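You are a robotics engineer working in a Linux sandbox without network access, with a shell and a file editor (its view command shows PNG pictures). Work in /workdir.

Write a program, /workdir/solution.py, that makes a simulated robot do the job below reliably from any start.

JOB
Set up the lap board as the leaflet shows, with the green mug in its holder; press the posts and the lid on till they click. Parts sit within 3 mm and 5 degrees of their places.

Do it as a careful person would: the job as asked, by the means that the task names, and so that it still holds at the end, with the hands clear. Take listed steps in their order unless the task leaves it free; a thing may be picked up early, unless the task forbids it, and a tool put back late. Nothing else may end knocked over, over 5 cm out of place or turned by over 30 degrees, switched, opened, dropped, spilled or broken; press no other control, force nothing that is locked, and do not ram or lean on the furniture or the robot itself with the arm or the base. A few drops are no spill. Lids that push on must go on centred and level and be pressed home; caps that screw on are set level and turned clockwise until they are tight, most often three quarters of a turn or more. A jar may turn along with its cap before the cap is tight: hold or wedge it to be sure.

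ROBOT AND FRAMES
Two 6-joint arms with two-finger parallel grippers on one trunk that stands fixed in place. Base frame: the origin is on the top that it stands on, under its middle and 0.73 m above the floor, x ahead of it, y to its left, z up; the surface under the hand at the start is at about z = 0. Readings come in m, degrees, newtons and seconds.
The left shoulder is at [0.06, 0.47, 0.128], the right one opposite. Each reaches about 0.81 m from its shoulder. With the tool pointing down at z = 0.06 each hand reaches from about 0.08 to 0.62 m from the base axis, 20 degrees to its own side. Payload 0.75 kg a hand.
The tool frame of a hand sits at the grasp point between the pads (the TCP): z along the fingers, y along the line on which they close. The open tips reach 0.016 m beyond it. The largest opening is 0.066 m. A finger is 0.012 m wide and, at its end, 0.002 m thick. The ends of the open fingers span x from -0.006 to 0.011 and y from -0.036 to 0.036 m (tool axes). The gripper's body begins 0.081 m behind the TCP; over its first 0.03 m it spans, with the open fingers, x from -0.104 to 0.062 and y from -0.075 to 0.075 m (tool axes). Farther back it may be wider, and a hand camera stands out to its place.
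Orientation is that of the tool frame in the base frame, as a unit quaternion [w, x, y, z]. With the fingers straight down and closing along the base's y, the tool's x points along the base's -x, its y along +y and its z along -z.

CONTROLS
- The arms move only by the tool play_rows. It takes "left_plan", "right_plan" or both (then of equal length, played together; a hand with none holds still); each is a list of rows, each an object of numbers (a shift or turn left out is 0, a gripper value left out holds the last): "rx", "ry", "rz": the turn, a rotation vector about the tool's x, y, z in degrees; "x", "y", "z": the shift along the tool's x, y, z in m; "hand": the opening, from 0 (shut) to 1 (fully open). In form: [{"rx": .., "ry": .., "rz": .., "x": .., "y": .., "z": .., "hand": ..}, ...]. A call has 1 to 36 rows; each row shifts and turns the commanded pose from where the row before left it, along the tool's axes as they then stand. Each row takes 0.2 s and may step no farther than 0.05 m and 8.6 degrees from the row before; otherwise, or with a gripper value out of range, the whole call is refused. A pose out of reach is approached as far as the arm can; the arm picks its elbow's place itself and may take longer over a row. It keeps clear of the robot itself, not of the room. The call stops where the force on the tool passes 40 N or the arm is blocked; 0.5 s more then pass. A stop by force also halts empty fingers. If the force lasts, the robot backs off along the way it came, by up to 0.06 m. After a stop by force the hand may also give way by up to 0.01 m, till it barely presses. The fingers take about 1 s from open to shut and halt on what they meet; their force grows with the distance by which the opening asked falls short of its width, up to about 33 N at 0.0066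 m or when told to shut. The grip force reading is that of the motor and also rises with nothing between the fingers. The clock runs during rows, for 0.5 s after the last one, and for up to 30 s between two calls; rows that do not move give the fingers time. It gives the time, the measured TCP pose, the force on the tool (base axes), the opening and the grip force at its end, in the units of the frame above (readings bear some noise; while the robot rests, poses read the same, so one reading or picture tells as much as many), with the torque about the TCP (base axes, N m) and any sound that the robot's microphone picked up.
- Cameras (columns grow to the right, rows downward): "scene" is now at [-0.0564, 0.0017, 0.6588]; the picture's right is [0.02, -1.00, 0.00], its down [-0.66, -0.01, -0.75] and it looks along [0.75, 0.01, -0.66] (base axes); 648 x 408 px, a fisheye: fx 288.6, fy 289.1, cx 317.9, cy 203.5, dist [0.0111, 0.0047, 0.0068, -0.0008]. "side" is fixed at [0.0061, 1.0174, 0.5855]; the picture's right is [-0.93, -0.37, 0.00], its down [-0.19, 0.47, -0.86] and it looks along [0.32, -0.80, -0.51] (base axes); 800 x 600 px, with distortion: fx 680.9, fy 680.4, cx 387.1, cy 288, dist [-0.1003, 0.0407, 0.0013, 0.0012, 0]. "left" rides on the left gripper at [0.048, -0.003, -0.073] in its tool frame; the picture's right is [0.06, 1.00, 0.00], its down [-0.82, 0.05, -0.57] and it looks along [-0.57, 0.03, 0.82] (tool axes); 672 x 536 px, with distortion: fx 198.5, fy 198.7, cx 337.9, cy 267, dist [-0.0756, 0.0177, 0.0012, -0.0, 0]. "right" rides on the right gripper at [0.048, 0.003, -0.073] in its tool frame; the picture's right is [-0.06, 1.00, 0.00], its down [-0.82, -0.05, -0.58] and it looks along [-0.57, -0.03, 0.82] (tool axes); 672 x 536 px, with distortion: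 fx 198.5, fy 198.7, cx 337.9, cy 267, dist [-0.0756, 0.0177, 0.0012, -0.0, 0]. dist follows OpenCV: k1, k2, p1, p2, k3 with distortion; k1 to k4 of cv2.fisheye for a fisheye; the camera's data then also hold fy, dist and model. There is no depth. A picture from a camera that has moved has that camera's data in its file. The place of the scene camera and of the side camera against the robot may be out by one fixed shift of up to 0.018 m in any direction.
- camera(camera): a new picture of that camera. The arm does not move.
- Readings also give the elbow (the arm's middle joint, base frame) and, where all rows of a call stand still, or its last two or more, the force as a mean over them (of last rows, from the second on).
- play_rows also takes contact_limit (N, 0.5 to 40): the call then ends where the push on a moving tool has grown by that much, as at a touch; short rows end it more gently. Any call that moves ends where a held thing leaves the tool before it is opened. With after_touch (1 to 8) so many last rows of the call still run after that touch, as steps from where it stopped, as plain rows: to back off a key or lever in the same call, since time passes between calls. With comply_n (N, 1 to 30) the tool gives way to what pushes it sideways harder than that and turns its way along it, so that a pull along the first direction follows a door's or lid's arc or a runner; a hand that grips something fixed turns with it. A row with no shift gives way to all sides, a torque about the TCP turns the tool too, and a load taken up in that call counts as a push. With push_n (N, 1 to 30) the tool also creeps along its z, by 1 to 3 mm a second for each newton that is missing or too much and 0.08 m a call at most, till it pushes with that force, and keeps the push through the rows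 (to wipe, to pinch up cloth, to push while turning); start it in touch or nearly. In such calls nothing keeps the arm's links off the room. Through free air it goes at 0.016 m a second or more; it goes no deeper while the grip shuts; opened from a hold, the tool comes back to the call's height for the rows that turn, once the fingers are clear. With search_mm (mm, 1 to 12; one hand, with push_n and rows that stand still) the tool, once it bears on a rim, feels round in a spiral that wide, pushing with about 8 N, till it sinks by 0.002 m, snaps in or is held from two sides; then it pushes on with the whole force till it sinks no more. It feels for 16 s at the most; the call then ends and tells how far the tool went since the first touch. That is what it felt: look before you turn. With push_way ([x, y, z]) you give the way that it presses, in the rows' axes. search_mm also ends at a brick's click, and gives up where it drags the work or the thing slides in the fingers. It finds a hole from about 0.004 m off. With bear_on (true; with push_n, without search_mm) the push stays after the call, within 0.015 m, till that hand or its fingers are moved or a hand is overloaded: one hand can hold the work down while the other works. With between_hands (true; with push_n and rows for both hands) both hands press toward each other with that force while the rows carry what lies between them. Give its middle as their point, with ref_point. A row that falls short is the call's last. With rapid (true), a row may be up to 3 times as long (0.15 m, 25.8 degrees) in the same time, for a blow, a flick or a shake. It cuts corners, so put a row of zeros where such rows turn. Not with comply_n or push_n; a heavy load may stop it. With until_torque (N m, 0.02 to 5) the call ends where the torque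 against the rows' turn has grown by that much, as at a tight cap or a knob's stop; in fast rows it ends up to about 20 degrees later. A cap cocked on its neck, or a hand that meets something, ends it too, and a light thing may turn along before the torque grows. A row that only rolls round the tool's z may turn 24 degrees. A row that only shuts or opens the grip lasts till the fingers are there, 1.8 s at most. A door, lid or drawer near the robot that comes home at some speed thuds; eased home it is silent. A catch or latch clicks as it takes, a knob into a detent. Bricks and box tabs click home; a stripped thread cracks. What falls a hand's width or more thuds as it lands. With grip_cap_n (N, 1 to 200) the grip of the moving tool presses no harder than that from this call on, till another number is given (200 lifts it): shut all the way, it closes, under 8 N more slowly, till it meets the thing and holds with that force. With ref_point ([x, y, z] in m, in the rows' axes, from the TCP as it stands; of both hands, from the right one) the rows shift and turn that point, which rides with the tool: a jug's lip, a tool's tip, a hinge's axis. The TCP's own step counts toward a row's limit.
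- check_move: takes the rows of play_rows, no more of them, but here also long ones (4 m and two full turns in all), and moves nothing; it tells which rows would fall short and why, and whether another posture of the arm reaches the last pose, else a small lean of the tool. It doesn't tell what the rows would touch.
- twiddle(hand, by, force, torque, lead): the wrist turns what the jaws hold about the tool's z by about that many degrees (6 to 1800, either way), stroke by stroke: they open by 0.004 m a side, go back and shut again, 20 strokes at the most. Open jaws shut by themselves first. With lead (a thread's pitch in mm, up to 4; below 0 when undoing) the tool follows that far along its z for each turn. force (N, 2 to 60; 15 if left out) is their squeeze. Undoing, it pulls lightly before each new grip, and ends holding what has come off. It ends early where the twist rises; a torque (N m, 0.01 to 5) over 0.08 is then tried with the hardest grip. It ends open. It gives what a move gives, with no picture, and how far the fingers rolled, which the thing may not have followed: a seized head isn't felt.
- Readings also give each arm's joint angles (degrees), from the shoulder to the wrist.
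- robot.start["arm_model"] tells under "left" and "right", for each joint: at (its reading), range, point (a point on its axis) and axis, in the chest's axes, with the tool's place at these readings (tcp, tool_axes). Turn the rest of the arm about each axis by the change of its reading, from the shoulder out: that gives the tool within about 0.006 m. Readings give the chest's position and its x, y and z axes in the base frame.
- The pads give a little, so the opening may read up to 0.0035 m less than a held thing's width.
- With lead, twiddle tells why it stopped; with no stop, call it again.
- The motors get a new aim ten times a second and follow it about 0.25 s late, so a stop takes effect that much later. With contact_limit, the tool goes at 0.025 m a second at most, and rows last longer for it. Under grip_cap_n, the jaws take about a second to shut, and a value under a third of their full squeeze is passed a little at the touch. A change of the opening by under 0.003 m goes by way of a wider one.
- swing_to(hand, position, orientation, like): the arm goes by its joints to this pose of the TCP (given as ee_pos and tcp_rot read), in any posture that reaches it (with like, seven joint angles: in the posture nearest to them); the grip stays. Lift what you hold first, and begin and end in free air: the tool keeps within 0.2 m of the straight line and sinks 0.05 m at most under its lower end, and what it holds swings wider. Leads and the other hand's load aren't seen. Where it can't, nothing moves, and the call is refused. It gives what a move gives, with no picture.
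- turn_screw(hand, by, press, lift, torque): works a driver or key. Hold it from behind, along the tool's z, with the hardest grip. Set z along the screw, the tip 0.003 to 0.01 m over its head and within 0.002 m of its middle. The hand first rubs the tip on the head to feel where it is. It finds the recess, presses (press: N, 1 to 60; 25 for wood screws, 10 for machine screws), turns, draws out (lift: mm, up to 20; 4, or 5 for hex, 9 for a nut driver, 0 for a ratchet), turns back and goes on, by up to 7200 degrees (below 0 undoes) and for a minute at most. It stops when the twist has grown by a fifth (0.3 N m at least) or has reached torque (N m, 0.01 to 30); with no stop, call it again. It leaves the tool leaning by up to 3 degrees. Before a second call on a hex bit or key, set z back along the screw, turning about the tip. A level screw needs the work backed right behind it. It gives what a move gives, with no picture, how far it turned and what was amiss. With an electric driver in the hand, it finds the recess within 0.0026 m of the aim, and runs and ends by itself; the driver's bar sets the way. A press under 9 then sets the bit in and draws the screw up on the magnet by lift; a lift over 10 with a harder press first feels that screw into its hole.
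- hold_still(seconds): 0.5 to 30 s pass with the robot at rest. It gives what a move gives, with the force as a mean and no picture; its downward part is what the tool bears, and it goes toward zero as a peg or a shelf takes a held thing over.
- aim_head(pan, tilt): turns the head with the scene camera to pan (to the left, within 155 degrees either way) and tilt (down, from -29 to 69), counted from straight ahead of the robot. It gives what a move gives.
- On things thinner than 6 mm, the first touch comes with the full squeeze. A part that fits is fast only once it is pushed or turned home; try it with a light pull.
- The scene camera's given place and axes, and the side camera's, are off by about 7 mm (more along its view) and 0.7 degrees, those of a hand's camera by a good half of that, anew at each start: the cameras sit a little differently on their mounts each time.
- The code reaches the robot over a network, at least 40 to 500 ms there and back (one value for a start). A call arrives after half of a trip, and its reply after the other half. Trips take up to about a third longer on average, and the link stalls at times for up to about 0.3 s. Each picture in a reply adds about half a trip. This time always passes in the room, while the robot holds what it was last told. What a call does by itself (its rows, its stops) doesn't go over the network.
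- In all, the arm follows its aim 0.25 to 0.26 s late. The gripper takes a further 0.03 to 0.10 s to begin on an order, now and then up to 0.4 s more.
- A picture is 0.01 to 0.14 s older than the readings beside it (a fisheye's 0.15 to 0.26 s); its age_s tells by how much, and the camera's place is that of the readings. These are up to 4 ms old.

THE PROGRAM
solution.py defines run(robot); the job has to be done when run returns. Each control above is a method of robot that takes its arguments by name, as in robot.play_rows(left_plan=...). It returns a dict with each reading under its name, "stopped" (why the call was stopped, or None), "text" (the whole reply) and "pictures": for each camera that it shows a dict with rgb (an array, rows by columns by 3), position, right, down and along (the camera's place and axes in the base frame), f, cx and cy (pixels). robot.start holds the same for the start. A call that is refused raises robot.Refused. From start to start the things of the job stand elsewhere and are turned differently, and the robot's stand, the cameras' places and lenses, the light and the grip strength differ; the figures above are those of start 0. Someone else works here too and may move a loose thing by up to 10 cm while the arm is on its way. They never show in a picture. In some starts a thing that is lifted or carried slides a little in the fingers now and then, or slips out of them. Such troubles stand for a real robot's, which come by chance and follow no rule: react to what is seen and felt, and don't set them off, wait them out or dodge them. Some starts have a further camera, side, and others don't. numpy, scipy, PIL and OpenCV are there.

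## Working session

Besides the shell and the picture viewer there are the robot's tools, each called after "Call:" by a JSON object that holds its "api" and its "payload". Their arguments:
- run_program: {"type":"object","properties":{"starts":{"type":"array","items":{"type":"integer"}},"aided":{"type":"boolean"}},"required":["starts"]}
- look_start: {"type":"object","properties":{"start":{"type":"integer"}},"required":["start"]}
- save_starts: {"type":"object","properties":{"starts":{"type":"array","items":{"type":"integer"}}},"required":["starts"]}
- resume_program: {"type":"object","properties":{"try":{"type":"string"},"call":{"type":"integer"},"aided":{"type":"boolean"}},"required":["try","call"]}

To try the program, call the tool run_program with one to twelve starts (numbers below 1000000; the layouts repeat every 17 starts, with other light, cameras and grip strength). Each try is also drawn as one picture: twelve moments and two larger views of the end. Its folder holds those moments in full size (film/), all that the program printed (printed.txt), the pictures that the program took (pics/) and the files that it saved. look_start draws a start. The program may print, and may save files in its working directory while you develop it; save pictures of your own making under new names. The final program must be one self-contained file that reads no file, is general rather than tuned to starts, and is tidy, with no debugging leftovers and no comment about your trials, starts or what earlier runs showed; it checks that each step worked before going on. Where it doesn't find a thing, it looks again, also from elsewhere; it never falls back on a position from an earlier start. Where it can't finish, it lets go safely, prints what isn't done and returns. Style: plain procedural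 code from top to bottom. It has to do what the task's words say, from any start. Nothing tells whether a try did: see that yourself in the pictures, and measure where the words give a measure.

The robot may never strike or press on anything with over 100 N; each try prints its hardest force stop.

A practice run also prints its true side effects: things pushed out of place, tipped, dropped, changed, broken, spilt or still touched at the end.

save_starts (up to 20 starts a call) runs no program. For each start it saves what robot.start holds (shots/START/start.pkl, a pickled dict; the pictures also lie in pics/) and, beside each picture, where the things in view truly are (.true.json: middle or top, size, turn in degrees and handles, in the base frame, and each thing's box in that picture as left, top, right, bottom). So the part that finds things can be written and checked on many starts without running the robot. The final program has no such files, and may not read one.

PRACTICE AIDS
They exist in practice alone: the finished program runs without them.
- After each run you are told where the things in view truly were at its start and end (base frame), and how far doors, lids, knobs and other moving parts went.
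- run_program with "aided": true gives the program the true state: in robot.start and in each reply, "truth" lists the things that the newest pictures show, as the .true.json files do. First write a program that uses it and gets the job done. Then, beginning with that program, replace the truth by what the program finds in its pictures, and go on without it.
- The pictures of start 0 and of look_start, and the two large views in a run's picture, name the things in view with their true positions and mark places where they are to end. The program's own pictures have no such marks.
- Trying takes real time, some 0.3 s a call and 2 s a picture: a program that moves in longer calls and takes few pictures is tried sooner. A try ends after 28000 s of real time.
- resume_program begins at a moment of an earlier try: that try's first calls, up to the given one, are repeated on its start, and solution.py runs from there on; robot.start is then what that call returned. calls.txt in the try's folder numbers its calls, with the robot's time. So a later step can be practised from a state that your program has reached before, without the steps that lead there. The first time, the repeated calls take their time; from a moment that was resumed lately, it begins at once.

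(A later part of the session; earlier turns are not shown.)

View /workdir/tmp/sc0.png

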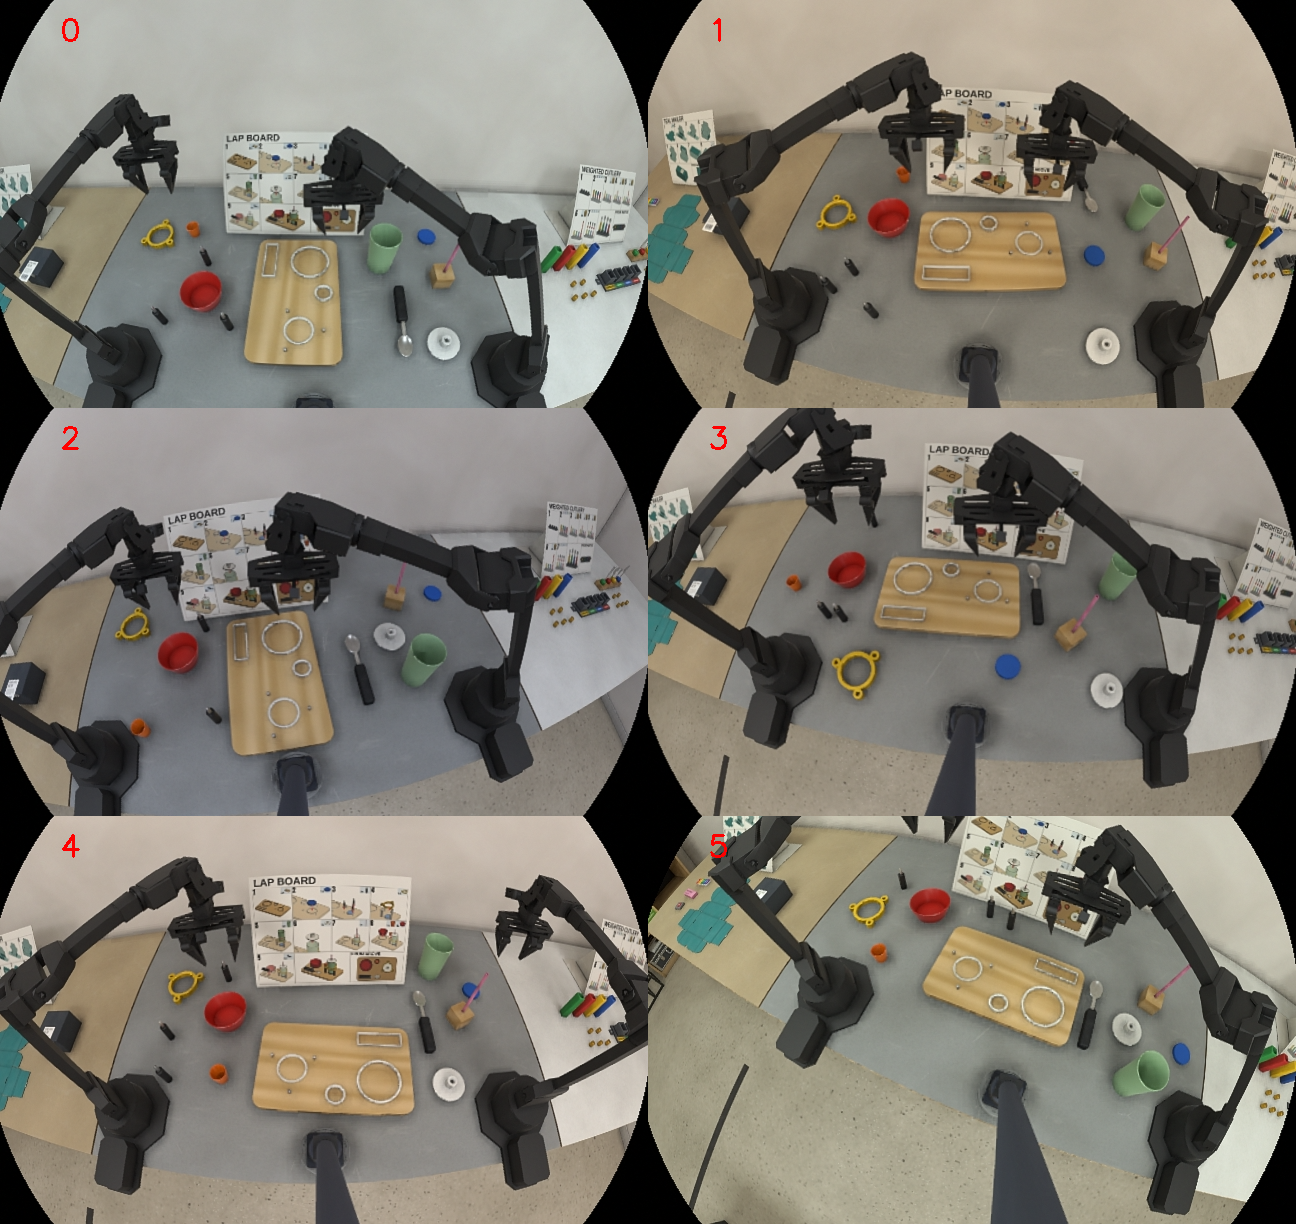

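View /workdir/tmp/sc1.png

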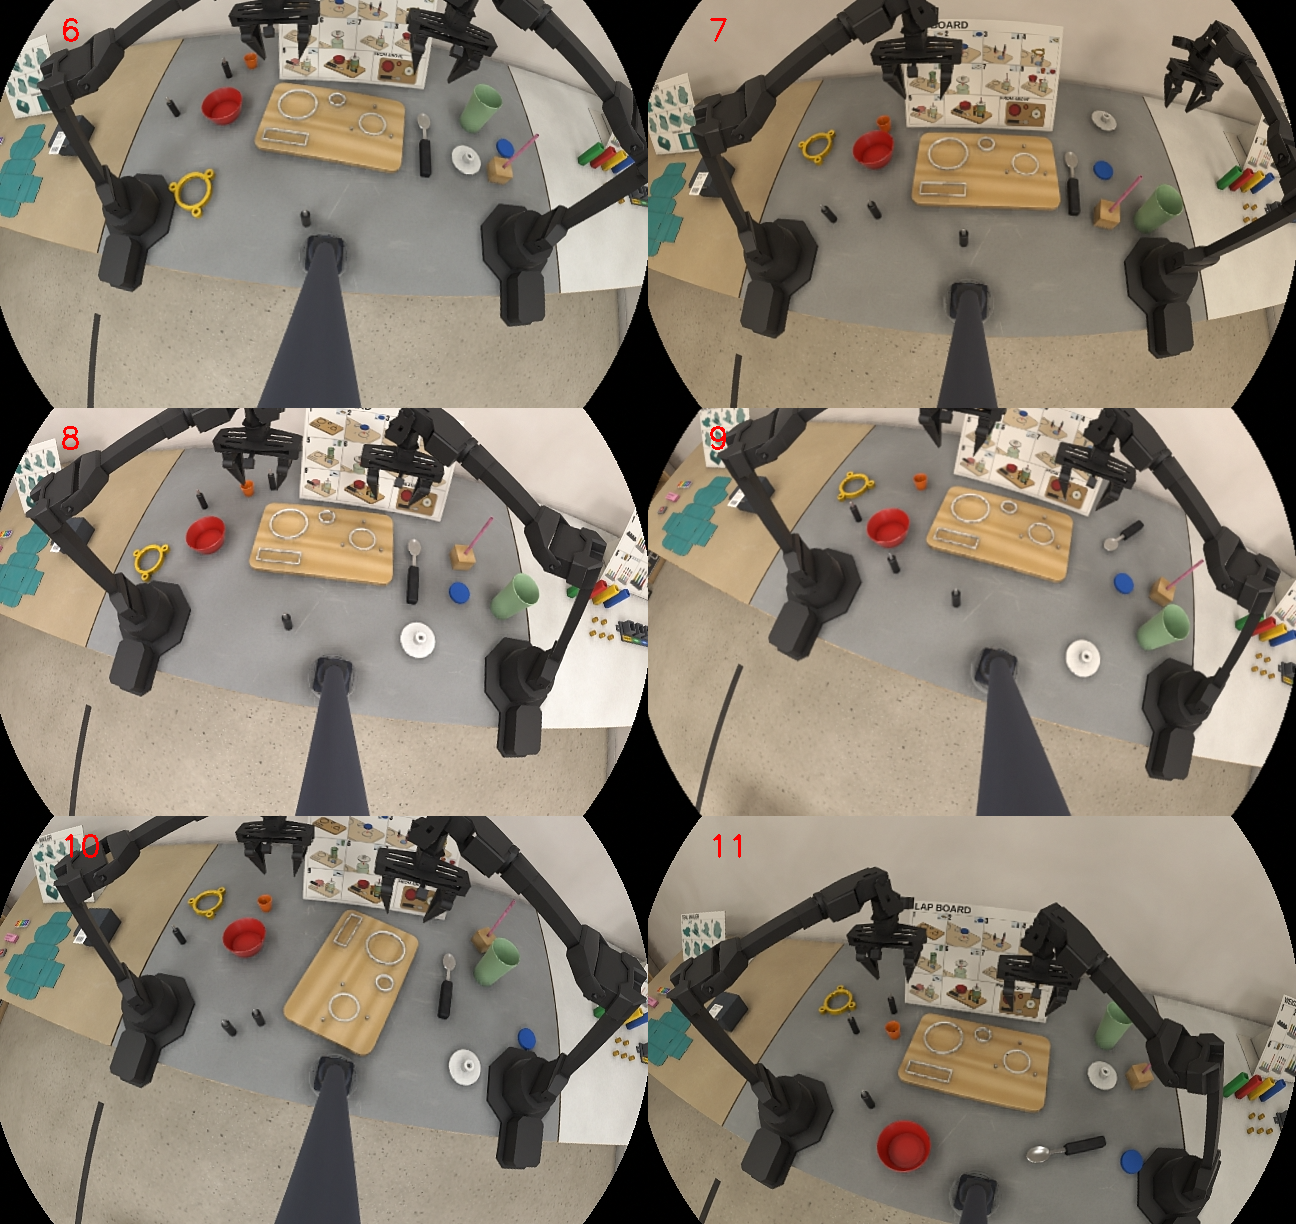

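View /workdir/tmp/sc2.png

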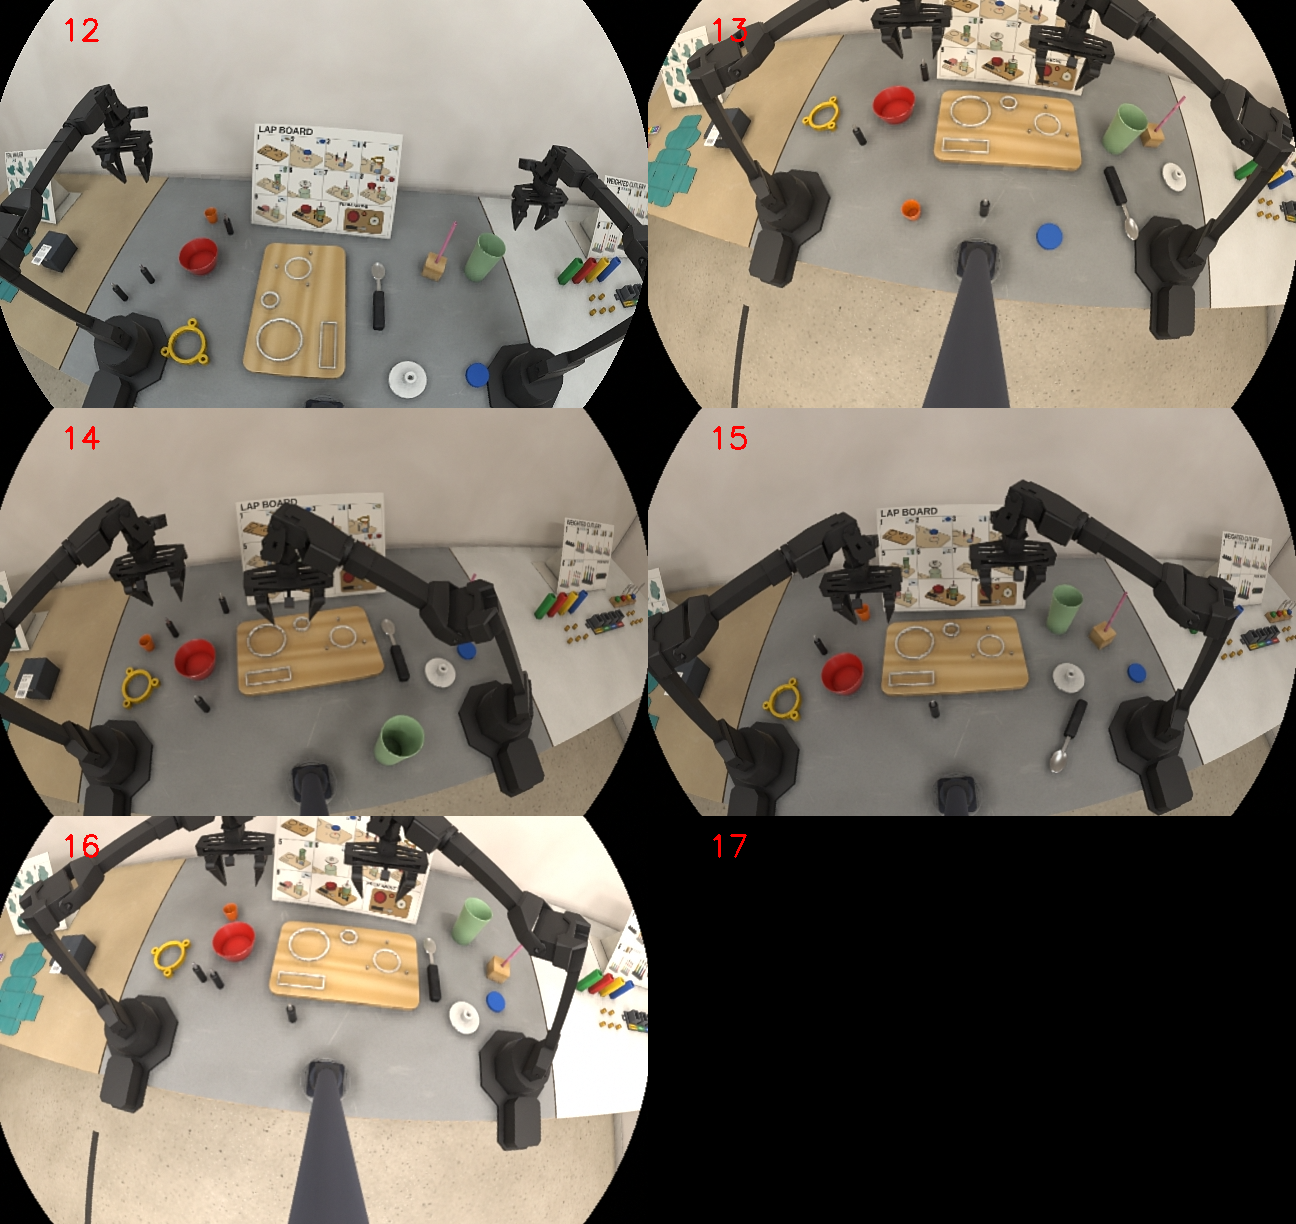

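```bash
cd /workdir; python3 -c "
import json,pickle,numpy as np, cv2, scipy, PIL
print(cv2.__version__, scipy.__version__, np.__version__)
from collections import defaultdict
D=defaultdict(list)
for i in range(17):
    for t in json.load(open(f'shots/{i}/pics/000_scene.true.json'))['things']:
        D[t['name']].append((i,t))
for n,l in D.items():
    print(n)
    for i,t in l: print('  ',i,t['centre'],t['size'],t['yaw'],{k:v for k,v in t.items() if k not in ('name','centre','size','yaw','box','foot_top_z','tilt')} or '')
"; python3 -c "import matplotlib" ; python3 -c "import torch"; python3 -c "import sklearn"; python3 -c "import mujoco"
```

```text
4.12.0 1.16.1 2.3.5
lap board
   0 [0.297, 0.054, 0.014] [0.36, 0.22, 0.028] -179.0 
   1 [0.289, -0.006, 0.014] [0.36, 0.22, 0.028] -85.0 
   2 [0.242, 0.023, 0.014] [0.36, 0.22, 0.028] -179.0 
   3 [0.324, 0.078, 0.014] [0.36, 0.22, 0.028] -89.0 
   4 [0.196, -0.028, 0.014] [0.36, 0.22, 0.028] 86.0 
   5 [0.258, 0.083, 0.014] [0.36, 0.22, 0.028] 90.0 
   6 [0.341, 0.006, 0.014] [0.36, 0.22, 0.028] -96.0 
   7 [0.337, -0.03, 0.014] [0.36, 0.22, 0.028] -89.0 
   8 [0.349, 0.074, 0.014] [0.36, 0.22, 0.028] -88.0 
   9 [0.36, 0.082, 0.014] [0.36, 0.22, 0.028] -88.0 
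   10 [0.262, -0.005, 0.014] [0.36, 0.22, 0.028] 165.0 
   11 [0.329, 0.061, 0.014] [0.36, 0.22, 0.028] -92.0 
   12 [0.268, 0.08, 0.014] [0.36, 0.22, 0.028] 2.0 
   13 [0.349, -0.039, 0.014] [0.36, 0.22, 0.028] -86.0 
   14 [0.34, -0.025, 0.014] [0.36, 0.22, 0.028] -87.0 
   15 [0.352, -0.015, 0.014] [0.36, 0.22, 0.028] -91.0 
   16 [0.301, -0.028, 0.014] [0.36, 0.22, 0.028] -91.0 
holder ring
   0 [0.47, 0.519, 0.008] [0.122, 0.115, 0.016] 31.0 
   1 [0.341, 0.441, 0.008] [0.122, 0.115, 0.016] 51.0 
   2 [0.45, 0.428, 0.008] [0.122, 0.115, 0.016] 148.0 
   3 [0.082, 0.263, 0.008] [0.122, 0.115, 0.016] 109.0 
   4 [0.445, 0.415, 0.008] [0.122, 0.115, 0.016] 88.0 
   5 [0.333, 0.545, 0.008] [0.122, 0.115, 0.016] 7.0 
   6 [0.115, 0.319, 0.008] [0.122, 0.115, 0.016] 115.0 
   7 [0.408, 0.459, 0.008] [0.122, 0.115, 0.016] -126.0 
   8 [0.213, 0.555, 0.008] [0.122, 0.115, 0.016] 105.0 
   9 [0.381, 0.563, 0.008] [0.122, 0.115, 0.016] 76.0 
   10 [0.412, 0.464, 0.008] [0.122, 0.115, 0.016] 123.0 
   11 [0.42, 0.53, 0.008] [0.122, 0.115, 0.016] 53.0 
   12 [0.112, 0.315, 0.008] [0.122, 0.115, 0.016] 153.0 
   13 [0.332, 0.47, 0.008] [0.122, 0.115, 0.016] 141.0 
   14 [0.25, 0.442, 0.008] [0.122, 0.115, 0.016] 68.0 
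   15 [0.235, 0.431, 0.008] [0.122, 0.115, 0.016] -103.0 
   16 [0.275, 0.452, 0.008] [0.122, 0.115, 0.016] 106.0 
grip pad
   0 [0.502, -0.334, 0.006] [0.058, 0.058, 0.011] -47.0 
   1 [0.293, -0.282, 0.006] [0.058, 0.058, 0.011] -92.0 
   2 [0.431, -0.478, 0.006] [0.058, 0.058, 0.011] -167.0 
   3 [0.146, -0.08, 0.006] [0.058, 0.058, 0.011] 172.0 
   4 [0.431, -0.454, 0.006] [0.058, 0.058, 0.011] 106.0 
   5 [0.263, -0.423, 0.006] [0.058, 0.058, 0.011] -155.0 
   6 [0.337, -0.487, 0.006] [0.058, 0.058, 0.011] -7.0 
   7 [0.36, -0.354, 0.006] [0.058, 0.058, 0.011] -10.0 
   8 [0.264, -0.295, 0.006] [0.058, 0.058, 0.011] -126.0 
   9 [0.324, -0.266, 0.006] [0.058, 0.058, 0.011] -34.0 
   10 [0.196, -0.489, 0.006] [0.058, 0.058, 0.011] 146.0 
   11 [0.123, -0.35, 0.006] [0.058, 0.058, 0.011] -45.0 
   12 [0.096, -0.344, 0.006] [0.058, 0.058, 0.011] 166.0 
   13 [0.08, -0.15, 0.006] [0.058, 0.058, 0.011] -5.0 
   14 [0.272, -0.465, 0.006] [0.058, 0.058, 0.011] 163.0 
   15 [0.236, -0.511, 0.006] [0.058, 0.058, 0.011] 162.0 
   16 [0.244, -0.437, 0.006] [0.058, 0.058, 0.011] 63.0 
trial mug
   0 [0.403, -0.169, 0.063] [0.082, 0.081, 0.125] 132.0 
   1 [0.416, -0.438, 0.063] [0.082, 0.081, 0.125] -29.0 
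   2 [0.185, -0.314, 0.063] [0.082, 0.081, 0.125] 86.0 
   3 [0.393, -0.366, 0.063] [0.082, 0.081, 0.125] -106.0 
   4 [0.503, -0.326, 0.063] [0.082, 0.081, 0.125] 141.0 
   5 [0.129, -0.265, 0.063] [0.082, 0.081, 0.125] -132.0 
   6 [0.404, -0.381, 0.063] [0.082, 0.081, 0.125] 61.0 
   7 [0.209, -0.451, 0.063] [0.082, 0.081, 0.125] -46.0 
   8 [0.244, -0.423, 0.063] [0.082, 0.081, 0.125] 35.0 
   9 [0.197, -0.354, 0.063] [0.082, 0.081, 0.125] 119.0 
   10 [0.353, -0.352, 0.063] [0.082, 0.081, 0.125] -83.0 
   11 [0.472, -0.29, 0.063] [0.082, 0.081, 0.125] 40.0 
   12 [0.391, -0.4, 0.063] [0.082, 0.081, 0.125] -136.0 
   13 [0.356, -0.326, 0.063] [0.082, 0.081, 0.125] 175.0 
   14 [0.051, -0.173, 0.063] [0.082, 0.081, 0.125] -60.0 
   15 [0.426, -0.319, 0.063] [0.082, 0.081, 0.125] 22.0 
   16 [0.448, -0.36, 0.063] [0.082, 0.081, 0.125] -13.0 
long straw
   0 [0.344, -0.337, 0.1] [0.008, 0.008, 0.19] -92.0 
   1 [0.29, -0.464, 0.1] [0.008, 0.008, 0.19] -116.0 
   2 [0.419, -0.339, 0.1] [0.008, 0.008, 0.19] -118.0 
   3 [0.231, -0.228, 0.1] [0.008, 0.008, 0.19] -53.0 
   4 [0.329, -0.374, 0.1] [0.008, 0.008, 0.19] -67.0 
   5 [0.365, -0.292, 0.1] [0.008, 0.008, 0.19] -100.0 
   6 [0.249, -0.436, 0.1] [0.008, 0.008, 0.19] -93.0 
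   7 [0.215, -0.327, 0.1] [0.008, 0.008, 0.19] -101.0 
   8 [0.364, -0.301, 0.1] [0.008, 0.008, 0.19] -80.0 
   9 [0.333, -0.382, 0.1] [0.008, 0.008, 0.19] -104.0 
   10 [0.464, -0.353, 0.1] [0.008, 0.008, 0.19] -55.0 
   11 [0.353, -0.38, 0.1] [0.008, 0.008, 0.19] -70.0 
   12 [0.393, -0.267, 0.1] [0.008, 0.008, 0.19] -113.0 
   13 [0.401, -0.45, 0.1] [0.008, 0.008, 0.19] -80.0 
   14 [0.376, -0.458, 0.1] [0.008, 0.008, 0.19] -114.0 
   15 [0.362, -0.437, 0.1] [0.008, 0.008, 0.19] -69.0 
   16 [0.336, -0.453, 0.1] [0.008, 0.008, 0.19] -103.0 
scoop bowl
   0 [0.277, 0.293, 0.023] [0.112, 0.11, 0.046] -2.0 
   1 [0.34, 0.262, 0.023] [0.112, 0.11, 0.046] -93.0 
   2 [0.326, 0.26, 0.023] [0.112, 0.11, 0.046] -92.0 
   3 [0.364, 0.369, 0.023] [0.112, 0.11, 0.046] -4.0 
   4 [0.338, 0.247, 0.023] [0.112, 0.11, 0.046] -69.0 
   5 [0.394, 0.357, 0.023] [0.112, 0.11, 0.046] -88.0 
   6 [0.365, 0.301, 0.023] [0.112, 0.11, 0.046] -120.0 
   7 [0.369, 0.268, 0.023] [0.112, 0.11, 0.046] 86.0 
   8 [0.307, 0.388, 0.023] [0.112, 0.11, 0.046] -96.0 
   9 [0.255, 0.359, 0.023] [0.112, 0.11, 0.046] -89.0 
   10 [0.295, 0.292, 0.023] [0.112, 0.11, 0.046] -98.0 
   11 [0.064, 0.163, 0.023] [0.112, 0.11, 0.046] 17.0 
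   12 [0.359, 0.37, 0.023] [0.112, 0.11, 0.046] -86.0 
   13 [0.368, 0.262, 0.023] [0.112, 0.11, 0.046] 56.0 
   14 [0.317, 0.261, 0.023] [0.112, 0.11, 0.046] -93.0 
   15 [0.292, 0.263, 0.023] [0.112, 0.11, 0.046] -89.0 
   16 [0.323, 0.263, 0.023] [0.112, 0.11, 0.046] -87.0 
pill cup
   0 [0.498, 0.39, 0.019] [0.04, 0.04, 0.038] -41.0 
   1 [0.508, 0.265, 0.019] [0.04, 0.04, 0.038] 146.0 
   2 [0.134, 0.354, 0.019] [0.04, 0.04, 0.038] -80.0 
   3 [0.313, 0.539, 0.019] [0.04, 0.04, 0.038] -144.0 
   4 [0.169, 0.239, 0.019] [0.04, 0.04, 0.038] -113.0 
   5 [0.202, 0.406, 0.019] [0.04, 0.04, 0.038] -76.0 
   6 [0.555, 0.267, 0.019] [0.04, 0.04, 0.038] -39.0 
   7 [0.469, 0.264, 0.019] [0.04, 0.04, 0.038] 81.0 
   8 [0.499, 0.33, 0.019] [0.04, 0.04, 0.038] -123.0 
   9 [0.444, 0.353, 0.019] [0.04, 0.04, 0.038] -99.0 
   10 [0.427, 0.281, 0.019] [0.04, 0.04, 0.038] -31.0 
   11 [0.356, 0.298, 0.019] [0.04, 0.04, 0.038] -139.0 
   12 [0.524, 0.395, 0.019] [0.04, 0.04, 0.038] -81.0 
   13 [0.092, 0.152, 0.019] [0.04, 0.04, 0.038] 146.0 
   14 [0.389, 0.429, 0.019] [0.04, 0.04, 0.038] -39.0 
   15 [0.503, 0.241, 0.019] [0.04, 0.04, 0.038] -19.0 
   16 [0.433, 0.305, 0.019] [0.04, 0.04, 0.038] -173.0 
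thick-handled spoon
   0 [0.227, -0.207, 0.013] [0.189, 0.036, 0.025] 178.0 
   1 [0.525, -0.285, 0.013] [0.189, 0.036, 0.025] -170.0 
   2 [0.228, -0.183, 0.013] [0.189, 0.036, 0.025] 0.0 
   3 [0.354, -0.146, 0.013] [0.189, 0.036, 0.025] 3.0 
   4 [0.322, -0.268, 0.013] [0.189, 0.036, 0.025] 0.0 
   5 [0.261, -0.135, 0.013] [0.189, 0.036, 0.025] 1.0 
   6 [0.307, -0.229, 0.013] [0.189, 0.036, 0.025] -3.0 
   7 [0.311, -0.252, 0.013] [0.189, 0.036, 0.025] -4.0 
   8 [0.303, -0.164, 0.013] [0.189, 0.036, 0.025] -1.0 
   9 [0.482, -0.256, 0.013] [0.189, 0.036, 0.025] 143.0 
   10 [0.289, -0.236, 0.013] [0.189, 0.036, 0.025] -4.0 
   11 [0.135, -0.181, 0.013] [0.189, 0.036, 0.025] 108.0 
   12 [0.309, -0.111, 0.013] [0.189, 0.036, 0.025] -1.0 
   13 [0.183, -0.33, 0.013] [0.189, 0.036, 0.025] -161.0 
   14 [0.306, -0.253, 0.013] [0.189, 0.036, 0.025] 0.0 
   15 [0.104, -0.261, 0.013] [0.189, 0.036, 0.025] 144.0 
   16 [0.314, -0.249, 0.013] [0.189, 0.036, 0.025] 1.0 
holder post
   0 [0.193, 0.39, 0.04] [0.02, 0.02, 0.079] 113.0 
   0 [0.202, 0.21, 0.04] [0.02, 0.02, 0.079] 85.0 
   0 [0.389, 0.313, 0.04] [0.02, 0.02, 0.079] 128.0 
   1 [0.185, 0.32, 0.04] [0.02, 0.02, 0.079] 89.0 
   1 [0.088, 0.242, 0.04] [0.02, 0.02, 0.079] -92.0 
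   1 [0.128, 0.363, 0.04] [0.02, 0.02, 0.079] -15.0 
   2 [0.414, 0.199, 0.04] [0.02, 0.02, 0.079] 76.0 
   2 [0.152, 0.164, 0.04] [0.02, 0.02, 0.079] -8.0 
   2 [0.56, 0.304, 0.04] [0.02, 0.02, 0.079] -129.0 
   3 [0.227, 0.343, 0.04] [0.02, 0.02, 0.079] 122.0 
   3 [0.573, 0.358, 0.04] [0.02, 0.02, 0.079] 43.0 
   3 [0.231, 0.393, 0.04] [0.02, 0.02, 0.079] -81.0 
   4 [0.279, 0.405, 0.04] [0.02, 0.02, 0.079] 74.0 
   4 [0.474, 0.272, 0.04] [0.02, 0.02, 0.079] -143.0 
   4 [0.158, 0.383, 0.04] [0.02, 0.02, 0.079] 45.0 
   5 [0.447, 0.199, 0.04] [0.02, 0.02, 0.079] 47.0 
   5 [0.429, 0.133, 0.04] [0.02, 0.02, 0.079] -67.0 
   5 [0.462, 0.489, 0.04] [0.02, 0.02, 0.079] 56.0 
   6 [0.361, 0.456, 0.04] [0.02, 0.02, 0.079] 127.0 
   6 [0.077, 0.045, 0.04] [0.02, 0.02, 0.079] 21.0 
   6 [0.51, 0.331, 0.04] [0.02, 0.02, 0.079] 73.0 
   7 [0.175, 0.343, 0.04] [0.02, 0.02, 0.079] 100.0 
   7 [0.194, 0.228, 0.04] [0.02, 0.02, 0.079] 64.0 
   7 [0.139, 0.018, 0.04] [0.02, 0.02, 0.079] 1.0 
   8 [0.105, 0.117, 0.04] [0.02, 0.02, 0.079] -167.0 
   8 [0.529, 0.261, 0.04] [0.02, 0.02, 0.079] -157.0 
   8 [0.432, 0.455, 0.04] [0.02, 0.02, 0.079] -55.0 
   9 [0.277, 0.476, 0.04] [0.02, 0.02, 0.079] 98.0 
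   9 [0.125, 0.128, 0.04] [0.02, 0.02, 0.079] 136.0 
   9 [0.161, 0.298, 0.04] [0.02, 0.02, 0.079] -144.0 
   10 [0.273, 0.488, 0.04] [0.02, 0.02, 0.079] 168.0 
   10 [0.093, 0.188, 0.04] [0.02, 0.02, 0.079] -125.0 
   10 [0.054, 0.247, 0.04] [0.02, 0.02, 0.079] -95.0 
   11 [0.436, 0.332, 0.04] [0.02, 0.02, 0.079] -108.0 
   11 [0.145, 0.281, 0.04] [0.02, 0.02, 0.079] 59.0 
   11 [0.34, 0.413, 0.04] [0.02, 0.02, 0.079] -118.0 
   12 [0.48, 0.32, 0.04] [0.02, 0.02, 0.079] 85.0 
   12 [0.198, 0.565, 0.04] [0.02, 0.02, 0.079] 168.0 
   12 [0.271, 0.504, 0.04] [0.02, 0.02, 0.079] -15.0 
   13 [0.263, 0.328, 0.04] [0.02, 0.02, 0.079] 3.0 
   13 [0.499, 0.21, 0.04] [0.02, 0.02, 0.079] -176.0 
   13 [0.116, -0.001, 0.04] [0.02, 0.02, 0.079] 176.0 
   14 [0.427, 0.351, 0.04] [0.02, 0.02, 0.079] -55.0 
   14 [0.195, 0.233, 0.04] [0.02, 0.02, 0.079] -53.0 
   14 [0.499, 0.2, 0.04] [0.02, 0.02, 0.079] -28.0 
   15 [0.382, 0.348, 0.04] [0.02, 0.02, 0.079] 21.0 
   15 [0.622, 0.23, 0.04] [0.02, 0.02, 0.079] -166.0 
   15 [0.194, 0.036, 0.04] [0.02, 0.02, 0.079] -148.0 
   16 [0.141, 0.087, 0.04] [0.02, 0.02, 0.079] -117.0 
   16 [0.224, 0.331, 0.04] [0.02, 0.02, 0.079] 174.0 
   16 [0.209, 0.28, 0.04] [0.02, 0.02, 0.079] -18.0 
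mug lid
   0 [0.158, -0.304, 0.016] [0.085, 0.085, 0.031] -70.0 
   1 [0.055, -0.277, 0.016] [0.085, 0.085, 0.031] 1.0 
   2 [0.304, -0.287, 0.016] [0.085, 0.085, 0.031] -106.0 
   3 [0.101, -0.321, 0.016] [0.085, 0.085, 0.031] 50.0 
   4 [0.142, -0.301, 0.016] [0.085, 0.085, 0.031] -75.0 
   5 [0.261, -0.241, 0.016] [0.085, 0.085, 0.031] -102.0 
   6 [0.276, -0.345, 0.016] [0.085, 0.085, 0.031] -6.0 
   7 [0.555, -0.402, 0.016] [0.085, 0.085, 0.031] 54.0 
   8 [0.12, -0.183, 0.016] [0.085, 0.085, 0.031] -93.0 
   9 [0.092, -0.186, 0.016] [0.085, 0.085, 0.031] -68.0 
   10 [0.086, -0.297, 0.016] [0.085, 0.085, 0.031] -23.0 
   11 [0.347, -0.273, 0.016] [0.085, 0.085, 0.031] 15.0 
   12 [0.095, -0.174, 0.016] [0.085, 0.085, 0.031] -2.0 
   13 [0.287, -0.518, 0.016] [0.085, 0.085, 0.031] 62.0 
   14 [0.218, -0.356, 0.016] [0.085, 0.085, 0.031] -108.0 
   15 [0.253, -0.301, 0.016] [0.085, 0.085, 0.031] -92.0 
   16 [0.186, -0.33, 0.016] [0.085, 0.085, 0.031] -88.0 
leaflet
   0 [0.604, 0.074, 0.133] [0.42, 0.193, 0.265] -90.0 
   1 [0.559, -0.021, 0.133] [0.42, 0.193, 0.265] -88.0 
   2 [0.547, 0.057, 0.133] [0.42, 0.193, 0.265] -90.0 
   3 [0.569, -0.033, 0.133] [0.42, 0.193, 0.265] -92.0 
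   4 [0.541, -0.025, 0.133] [0.42, 0.193, 0.265] -89.0 
   5 [0.587, 0.128, 0.133] [0.42, 0.193, 0.265] -91.0 
   6 [0.596, -0.037, 0.133] [0.42, 0.193, 0.265] -88.0 
   7 [0.576, -0.007, 0.133] [0.42, 0.193, 0.265] -89.0 
   8 [0.589, -0.039, 0.133] [0.42, 0.193, 0.265] -90.0 
   9 [0.612, 0.067, 0.133] [0.42, 0.193, 0.265] -92.0 
   10 [0.593, -0.015, 0.133] [0.42, 0.193, 0.265] -86.0 
   11 [0.581, 0.107, 0.133] [0.42, 0.193, 0.265] -88.0 
   13 [0.601, -0.031, 0.133] [0.42, 0.193, 0.265] -89.0 
   14 [0.61, -0.075, 0.133] [0.42, 0.193, 0.265] -89.0 
   15 [0.602, -0.031, 0.133] [0.42, 0.193, 0.265] -93.0 
   16 [0.577, -0.017, 0.133] [0.42, 0.193, 0.265] -96.0 
straw block
   0 [0.344, -0.337, 0.023] [0.052, 0.052, 0.045] -92.0 
   1 [0.288, -0.465, 0.023] [0.052, 0.052, 0.045] -112.0 
   2 [0.419, -0.339, 0.023] [0.052, 0.052, 0.045] -118.0 
   3 [0.231, -0.228, 0.023] [0.052, 0.052, 0.045] -53.0 
   4 [0.329, -0.374, 0.023] [0.052, 0.052, 0.045] -67.0 
   5 [0.365, -0.292, 0.023] [0.052, 0.052, 0.045] -100.0 
   6 [0.249, -0.436, 0.023] [0.052, 0.052, 0.045] -93.0 
   7 [0.215, -0.327, 0.023] [0.052, 0.052, 0.045] -101.0 
   8 [0.364, -0.301, 0.023] [0.052, 0.052, 0.045] -80.0 
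   9 [0.333, -0.382, 0.023] [0.052, 0.052, 0.045] -104.0 
   10 [0.464, -0.353, 0.023] [0.052, 0.052, 0.045] -55.0 
   11 [0.353, -0.38, 0.023] [0.052, 0.052, 0.045] -70.0 
   12 [0.393, -0.267, 0.023] [0.052, 0.052, 0.045] -113.0 
   13 [0.401, -0.45, 0.023] [0.052, 0.052, 0.045] -80.0 
   15 [0.362, -0.437, 0.023] [0.052, 0.052, 0.045] -69.0 
   16 [0.336, -0.453, 0.023] [0.052, 0.052, 0.045] -103.0 
cutlery grip
   4 [0.35, -0.826, 0.054] [0.028, 0.028, 0.108] -99.0 
   7 [0.35, -0.826, 0.054] [0.028, 0.028, 0.108] -99.0 
   12 [0.35, -0.726, 0.054] [0.028, 0.028, 0.108] -99.0 
   12 [0.35, -0.794, 0.054] [0.028, 0.028, 0.108] -94.0 
   12 [0.35, -0.862, 0.054] [0.028, 0.028, 0.108] -84.0 Traceback (most recent call last):
  File "<string>", line 1, in <module>
    import matplotlib
ModuleNotFoundError: No module named 'matplotlib'
Traceback (most recent call last):
  File "<string>", line 1, in <module>
    import torch
ModuleNotFoundError: No module named 'torch'
Traceback (most recent call last):
  File "<string>", line 1, in <module>
    import sklearn
ModuleNotFoundError: No module named 'sklearn'
```

```bash
cd /workdir; python3 -c "
import json,pickle,numpy as np
for i in range(17):
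    s=pickle.load(open(f'shots/{i}/start.pkl','rb'))
    print(i,s['left_ee_pos'],s['right_ee_pos'],s['left_tcp_rot'],s['chest position'],s['head pan, tilt'],s['arm_model']['left']['point'][1],s['arm_model']['right']['point'][1])
    for c in ('scene','left','right'):
        p=s['pictures'][c]; print('    ',c,p['rgb'].shape,p['f'],p['fy'],p['cx'],p['cy'],p['dist'],p['position'])
    print(list(s['pictures']))
"
```

```text
0 [0.3817, 0.359, 0.2904] [0.3474, -0.048, 0.212] [-0.009, 0.001, 1.0, 0.003] [-0.0, 0.0002, 0.128] [1.0, 41.4] [0.06, 0.47, 0.0] [0.06, -0.47, 0.0]
     scene (408, 648, 3) 288.6 289.1 317.9 203.5 [ 0.0111  0.0047  0.0068 -0.0008] [-0.0564  0.0017  0.6588]
     left (536, 672, 3) 198.5 198.7 337.9 267.0 [-0.0756  0.0177  0.0012 -0.      0.    ] [0.3353 0.355  0.3642]
     right (536, 672, 3) 198.5 198.7 337.9 267.0 [-0.0756  0.0177  0.0012 -0.      0.    ] [ 0.3007 -0.045   0.2851]
['scene', 'right', 'left', 'side']
1 [0.3271, 0.1341, 0.2442] [0.3359, -0.1073, 0.2128] [-0.006, 0.002, 1.0, 0.009] [-0.0002, -0.0001, 0.128] [6.2, 51.6] [0.06, 0.47, 0.0] [0.06, -0.47, 0.0]
     scene (408, 648, 3) 288.6 289.1 317.9 203.5 [ 0.0111  0.0047  0.0068 -0.0008] [-0.0688  0.0099  0.6414]
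     left (536, 672, 3) 198.5 198.7 337.9 267.0 [-0.0756  0.0177  0.0012 -0.      0.    ] [0.2798 0.1304 0.3178]
     right (536, 672, 3) 198.5 198.7 337.9 267.0 [-0.0756  0.0177  0.0012 -0.      0.    ] [ 0.2887 -0.1029  0.2863]
['scene', 'right', 'left', 'side']
2 [0.3461, 0.2341, 0.2141] [0.2833, -0.0486, 0.2118] [-0.009, 0.001, 1.0, 0.006] [0.0, 0.0002, 0.128] [-11.0, 51.0] [0.06, 0.47, 0.0] [0.06, -0.47, 0.0]
     scene (408, 648, 3) 288.6 289.1 317.9 203.5 [ 0.0111  0.0047  0.0068 -0.0008] [-0.0691 -0.0177  0.6425]
     left (536, 672, 3) 198.5 198.7 337.9 267.0 [-0.0756  0.0177  0.0012 -0.      0.    ] [0.3    0.2296 0.2881]
     right (536, 672, 3) 198.5 198.7 337.9 267.0 [-0.0756  0.0177  0.0012 -0.      0.    ] [ 0.2367 -0.045   0.2851]
['scene', 'right', 'left', 'side']
3 [0.2709, 0.2287, 0.3152] [0.2857, -0.0296, 0.2369] [-0.004, 0.002, 1.0, 0.007] [-0.0001, -0.0001, 0.1279] [5.6, 60.1] [0.06, 0.47, 0.0] [0.06, -0.47, 0.0]
     scene (408, 648, 3) 288.6 289.1 317.9 203.5 [ 0.0111  0.0047  0.0068 -0.0008] [-0.0807  0.0079  0.6288]
     left (536, 672, 3) 198.5 198.7 337.9 267.0 [-0.0756  0.0177  0.0012 -0.      0.    ] [0.2247 0.2252 0.3887]
     right (536, 672, 3) 198.5 198.7 337.9 267.0 [-0.0756  0.0177  0.0012 -0.      0.    ] [ 0.2392 -0.0253  0.3101]
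['scene', 'right', 'left', 'side']
4 [0.3566, 0.2178, 0.2139] [0.3946, -0.469, 0.2108] [-0.008, 0.003, 1.0, 0.007] [-0.0, 0.0001, 0.128] [-0.3, 57.5] [0.06, 0.47, 0.0] [0.06, -0.47, 0.0]
     scene (408, 648, 3) 288.6 289.1 317.9 203.5 [ 0.0111  0.0047  0.0068 -0.0008] [-7.660e-02 -4.000e-04  6.324e-01]
     left (536, 672, 3) 198.5 198.7 337.9 267.0 [-0.0756  0.0177  0.0012 -0.      0.    ] [0.3092 0.2147 0.2877]
     right (536, 672, 3) 198.5 198.7 337.9 267.0 [-0.0756  0.0177  0.0012 -0.      0.    ] [ 0.3476 -0.4658  0.2844]
['scene', 'right', 'left', 'side']
5 [0.3093, 0.2823, 0.3347] [0.2875, -0.0041, 0.2114] [-0.006, 0.001, 1.0, 0.006] [-0.0001, 0.0001, 0.1281] [23.4, 67.8] [0.06, 0.47, 0.0] [0.06, -0.47, 0.0]
     scene (408, 648, 3) 288.6 289.1 317.9 203.5 [ 0.0111  0.0047  0.0068 -0.0008] [-0.0984  0.0267  0.6189]
     left (536, 672, 3) 198.5 198.7 337.9 267.0 [-0.0756  0.0177  0.0012 -0.      0.    ] [0.2617 0.2784 0.4086]
     right (536, 672, 3) 198.5 198.7 337.9 267.0 [-0.0756  0.0177  0.0012 -0.      0.    ] [ 0.2397 -0.0004  0.2846]
['scene', 'right', 'left', 'side']
6 [0.3317, 0.1213, 0.2489] [0.306, -0.1765, 0.2604] [-0.007, 0.002, 1.0, 0.009] [-0.0001, 0.0003, 0.1278] [5.8, 68.8] [0.06, 0.47, 0.0] [0.06, -0.47, 0.0]
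     scene (408, 648, 3) 288.6 289.1 317.9 203.5 [ 0.0111  0.0047  0.0068 -0.0008] [-0.0949  0.0066  0.6178]
     left (536, 672, 3) 198.5 198.7 337.9 267.0 [-0.0756  0.0177  0.0012 -0.      0.    ] [0.2852 0.1171 0.3229]
     right (536, 672, 3) 198.5 198.7 337.9 267.0 [-0.0756  0.0177  0.0012 -0.      0.    ] [ 0.2593 -0.1732  0.3333]
['scene', 'right', 'left', 'side']
7 [0.3349, 0.1115, 0.2613] [0.3956, -0.4702, 0.2542] [-0.007, 0.002, 1.0, 0.01] [-0.0, -0.0001, 0.1281] [3.5, 62.0] [0.06, 0.47, 0.0] [0.06, -0.47, 0.0]
     scene (408, 648, 3) 288.6 289.1 317.9 203.5 [ 0.0111  0.0047  0.0068 -0.0008] [-0.0835  0.0046  0.6262]
     left (536, 672, 3) 198.5 198.7 337.9 267.0 [-0.0756  0.0177  0.0012 -0.      0.    ] [0.2878 0.107  0.3348]
     right (536, 672, 3) 198.5 198.7 337.9 267.0 [-0.0756  0.0177  0.0012 -0.      0.    ] [ 0.3488 -0.4678  0.3278]
['scene', 'right', 'left', 'side']
8 [0.2986, 0.1898, 0.2509] [0.3444, -0.0698, 0.2112] [-0.007, 0.002, 1.0, 0.008] [0.0, 0.0, 0.1279] [9.7, 67.7] [0.06, 0.47, 0.0] [0.06, -0.47, 0.0]
     scene (408, 648, 3) 288.6 289.1 317.9 203.5 [ 0.0111  0.0047  0.0068 -0.0008] [-0.0938  0.0113  0.619 ]
     left (536, 672, 3) 198.5 198.7 337.9 267.0 [-0.0756  0.0177  0.0012 -0.      0.    ] [0.2516 0.1865 0.3246]
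     right (536, 672, 3) 198.5 198.7 337.9 267.0 [-0.0756  0.0177  0.0012 -0.      0.    ] [ 0.2972 -0.0659  0.2845]
['scene', 'right', 'left', 'side']
9 [0.3018, 0.186, 0.2985] [0.3459, -0.0641, 0.2113] [-0.006, 0.002, 1.0, 0.008] [0.0001, 0.0001, 0.1281] [19.0, 68.7] [0.06, 0.47, 0.0] [0.06, -0.47, 0.0]
     scene (408, 648, 3) 288.6 289.1 317.9 203.5 [ 0.0111  0.0047  0.0068 -0.0008] [-0.0981  0.0213  0.6178]
     left (536, 672, 3) 198.5 198.7 337.9 267.0 [-0.0756  0.0177  0.0012 -0.      0.    ] [0.2543 0.1815 0.3721]
     right (536, 672, 3) 198.5 198.7 337.9 267.0 [-0.0756  0.0177  0.0012 -0.      0.    ] [ 0.2989 -0.0612  0.2844]
['scene', 'right', 'left', 'side']
10 [0.3669, 0.199, 0.2136] [0.2782, -0.0724, 0.2461] [-0.008, 0.003, 1.0, 0.007] [0.0001, 0.0, 0.128] [13.3, 68.8] [0.06, 0.47, 0.0] [0.06, -0.47, 0.0]
     scene (408, 648, 3) 288.6 289.1 317.9 203.5 [ 0.0111  0.0047  0.0068 -0.0008] [-0.0964  0.015   0.6178]
     left (536, 672, 3) 198.5 198.7 337.9 267.0 [-0.0756  0.0177  0.0012 -0.      0.    ] [0.3208 0.1949 0.2877]
     right (536, 672, 3) 198.5 198.7 337.9 267.0 [-0.0756  0.0177  0.0012 -0.      0.    ] [ 0.2318 -0.0691  0.3196]
['scene', 'right', 'left', 'side']
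11 [0.3364, 0.2485, 0.2492] [0.3492, -0.0362, 0.2109] [-0.007, 0.001, 1.0, 0.006] [0.0001, -0.0001, 0.128] [12.9, 50.4] [0.06, 0.47, 0.0] [0.06, -0.47, 0.0]
     scene (408, 648, 3) 288.6 289.1 317.9 203.5 [ 0.0111  0.0047  0.0068 -0.0008] [-0.0691  0.0207  0.6434]
     left (536, 672, 3) 198.5 198.7 337.9 267.0 [-0.0756  0.0177  0.0012 -0.      0.    ] [0.2902 0.2452 0.3232]
     right (536, 672, 3) 198.5 198.7 337.9 267.0 [-0.0756  0.0177  0.0012 -0.      0.    ] [ 0.303  -0.0321  0.2841]
['scene', 'right', 'left', 'side']
12 [0.3656, 0.4671, 0.2993] [0.3948, -0.4696, 0.2021] [-0.009, -0.001, 1.0, 0.0] [-0.0001, -0.0, 0.1282] [5.3, 42.4] [0.06, 0.47, 0.0] [0.06, -0.47, 0.0]
     scene (408, 648, 3) 288.6 289.1 317.9 203.5 [ 0.0111  0.0047  0.0068 -0.0008] [-0.0578  0.0094  0.6571]
     left (536, 672, 3) 198.5 198.7 337.9 267.0 [-0.0756  0.0177  0.0012 -0.      0.    ] [0.3196 0.4635 0.3733]
     right (536, 672, 3) 198.5 198.7 337.9 267.0 [-0.0756  0.0177  0.0012 -0.      0.    ] [ 0.349  -0.4674  0.2758]
['scene', 'right', 'left', 'side']
13 [0.3765, 0.1804, 0.2123] [0.3325, -0.1151, 0.2123] [-0.008, 0.001, 1.0, 0.008] [0.0002, -0.0002, 0.1281] [6.9, 68.8] [0.06, 0.47, 0.0] [0.06, -0.47, 0.0]
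     scene (408, 648, 3) 288.6 289.1 317.9 203.5 [ 0.0111  0.0047  0.0068 -0.0008] [-0.095   0.0078  0.6178]
     left (536, 672, 3) 198.5 198.7 337.9 267.0 [-0.0756  0.0177  0.0012 -0.      0.    ] [0.3301 0.1757 0.2864]
     right (536, 672, 3) 198.5 198.7 337.9 267.0 [-0.0756  0.0177  0.0012 -0.      0.    ] [ 0.2858 -0.1123  0.2855]
['scene', 'right', 'left', 'side']
14 [0.3281, 0.2599, 0.2576] [0.2868, 0.0051, 0.2106] [-0.008, 0.002, 1.0, 0.006] [0.0, 0.0, 0.1279] [-6.7, 50.1] [0.06, 0.47, 0.0] [0.06, -0.47, 0.0]
     scene (408, 648, 3) 288.6 289.1 317.9 203.5 [ 0.0111  0.0047  0.0068 -0.0008] [-0.067  -0.011   0.6438]
     left (536, 672, 3) 198.5 198.7 337.9 267.0 [-0.0756  0.0177  0.0012 -0.      0.    ] [0.2814 0.2568 0.3316]
     right (536, 672, 3) 198.5 198.7 337.9 267.0 [-0.0756  0.0177  0.0012 -0.      0.    ] [0.2398 0.0099 0.2838]
['scene', 'right', 'left', 'side']
15 [0.3226, 0.1437, 0.2125] [0.33, -0.1221, 0.2432] [-0.007, 0.003, 1.0, 0.008] [0.0001, 0.0001, 0.1281] [-4.6, 49.0] [0.06, 0.47, 0.0] [0.06, -0.47, 0.0]
     scene (408, 648, 3) 288.6 289.1 317.9 203.5 [ 0.0111  0.0047  0.0068 -0.0008] [-0.0653 -0.0075  0.6457]
     left (536, 672, 3) 198.5 198.7 337.9 267.0 [-0.0756  0.0177  0.0012 -0.      0.    ] [0.2763 0.1405 0.2864]
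     right (536, 672, 3) 198.5 198.7 337.9 267.0 [-0.0756  0.0177  0.0012 -0.      0.    ] [ 0.2833 -0.1177  0.3164]
['scene', 'right', 'left', 'side']
16 [0.3597, 0.2124, 0.2127] [0.3443, -0.0669, 0.2109] [-0.008, 0.003, 1.0, 0.007] [-0.0, -0.0, 0.1281] [6.2, 68.8] [0.06, 0.47, 0.0] [0.06, -0.47, 0.0]
     scene (408, 648, 3) 288.6 289.1 317.9 203.5 [ 0.0111  0.0047  0.0068 -0.0008] [-0.095   0.0071  0.6178]
     left (536, 672, 3) 198.5 198.7 337.9 267.0 [-0.0756  0.0177  0.0012 -0.      0.    ] [0.3135 0.2088 0.2865]
     right (536, 672, 3) 198.5 198.7 337.9 267.0 [-0.0756  0.0177  0.0012 -0.      0.    ] [ 0.2983 -0.0631  0.2842]
['scene', 'right', 'left', 'side']
```

Call:
{"api": "look_start", "payload": {"start": 4}}

```text
t: 0.0
left_ee_pos: [0.3566, 0.2178, 0.2139]
left_tcp_rot: [-0.008, 0.003, 1.0, 0.007]
left_ft_force: [0.0, 0.1, 0.6]
left_torque: [-0.01, 0.0, 0.01]
left_opening: 0.066
left_grip_force: 0.0
left_joint angles: [40.4, 6.6, 0.0, 84.5, -0.1, 90.2, 40.1]
left_elbow: [0.1289, 0.4124, 0.419]
right_ee_pos: [0.3946, -0.469, 0.2108]
right_tcp_rot: [-0.01, -0.002, 1.0, -0.001]
right_ft_force: [0.7, -0.2, -0.4]
right_torque: [-0.03, -0.01, 0.02]
right_opening: 0.0661
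right_grip_force: 0.0
right_joint angles: [0.2, -3.8, 0.0, 97.8, -0.1, 87.2, 0.0]
right_elbow: [0.0997, -0.4697, 0.4315]
chest position: [-0.0, 0.0001, 0.128]
chest axes: [[1.0, 0.0, 0.0], [0.0, 1.0, 0.0], [0.0, 0.0, 1.0]]
head pan, tilt: [-0.3, 57.5]
pictures: runs/002_start4/pics/000_scene.png, runs/002_start4/pics/000_right.png, runs/002_start4/pics/000_left.png, runs/002_start4/pics/000_side.png
```

```bash
cd /workdir; python3 -c "
import cv2
a=cv2.imread('shots/4/pics/000_scene.png')[50:180,240:420]
cv2.imwrite('tmp/a.png',cv2.resize(a,None,fx=6,fy=6,interpolation=cv2.INTER_CUBIC))
"
```

```text
(no output)
```

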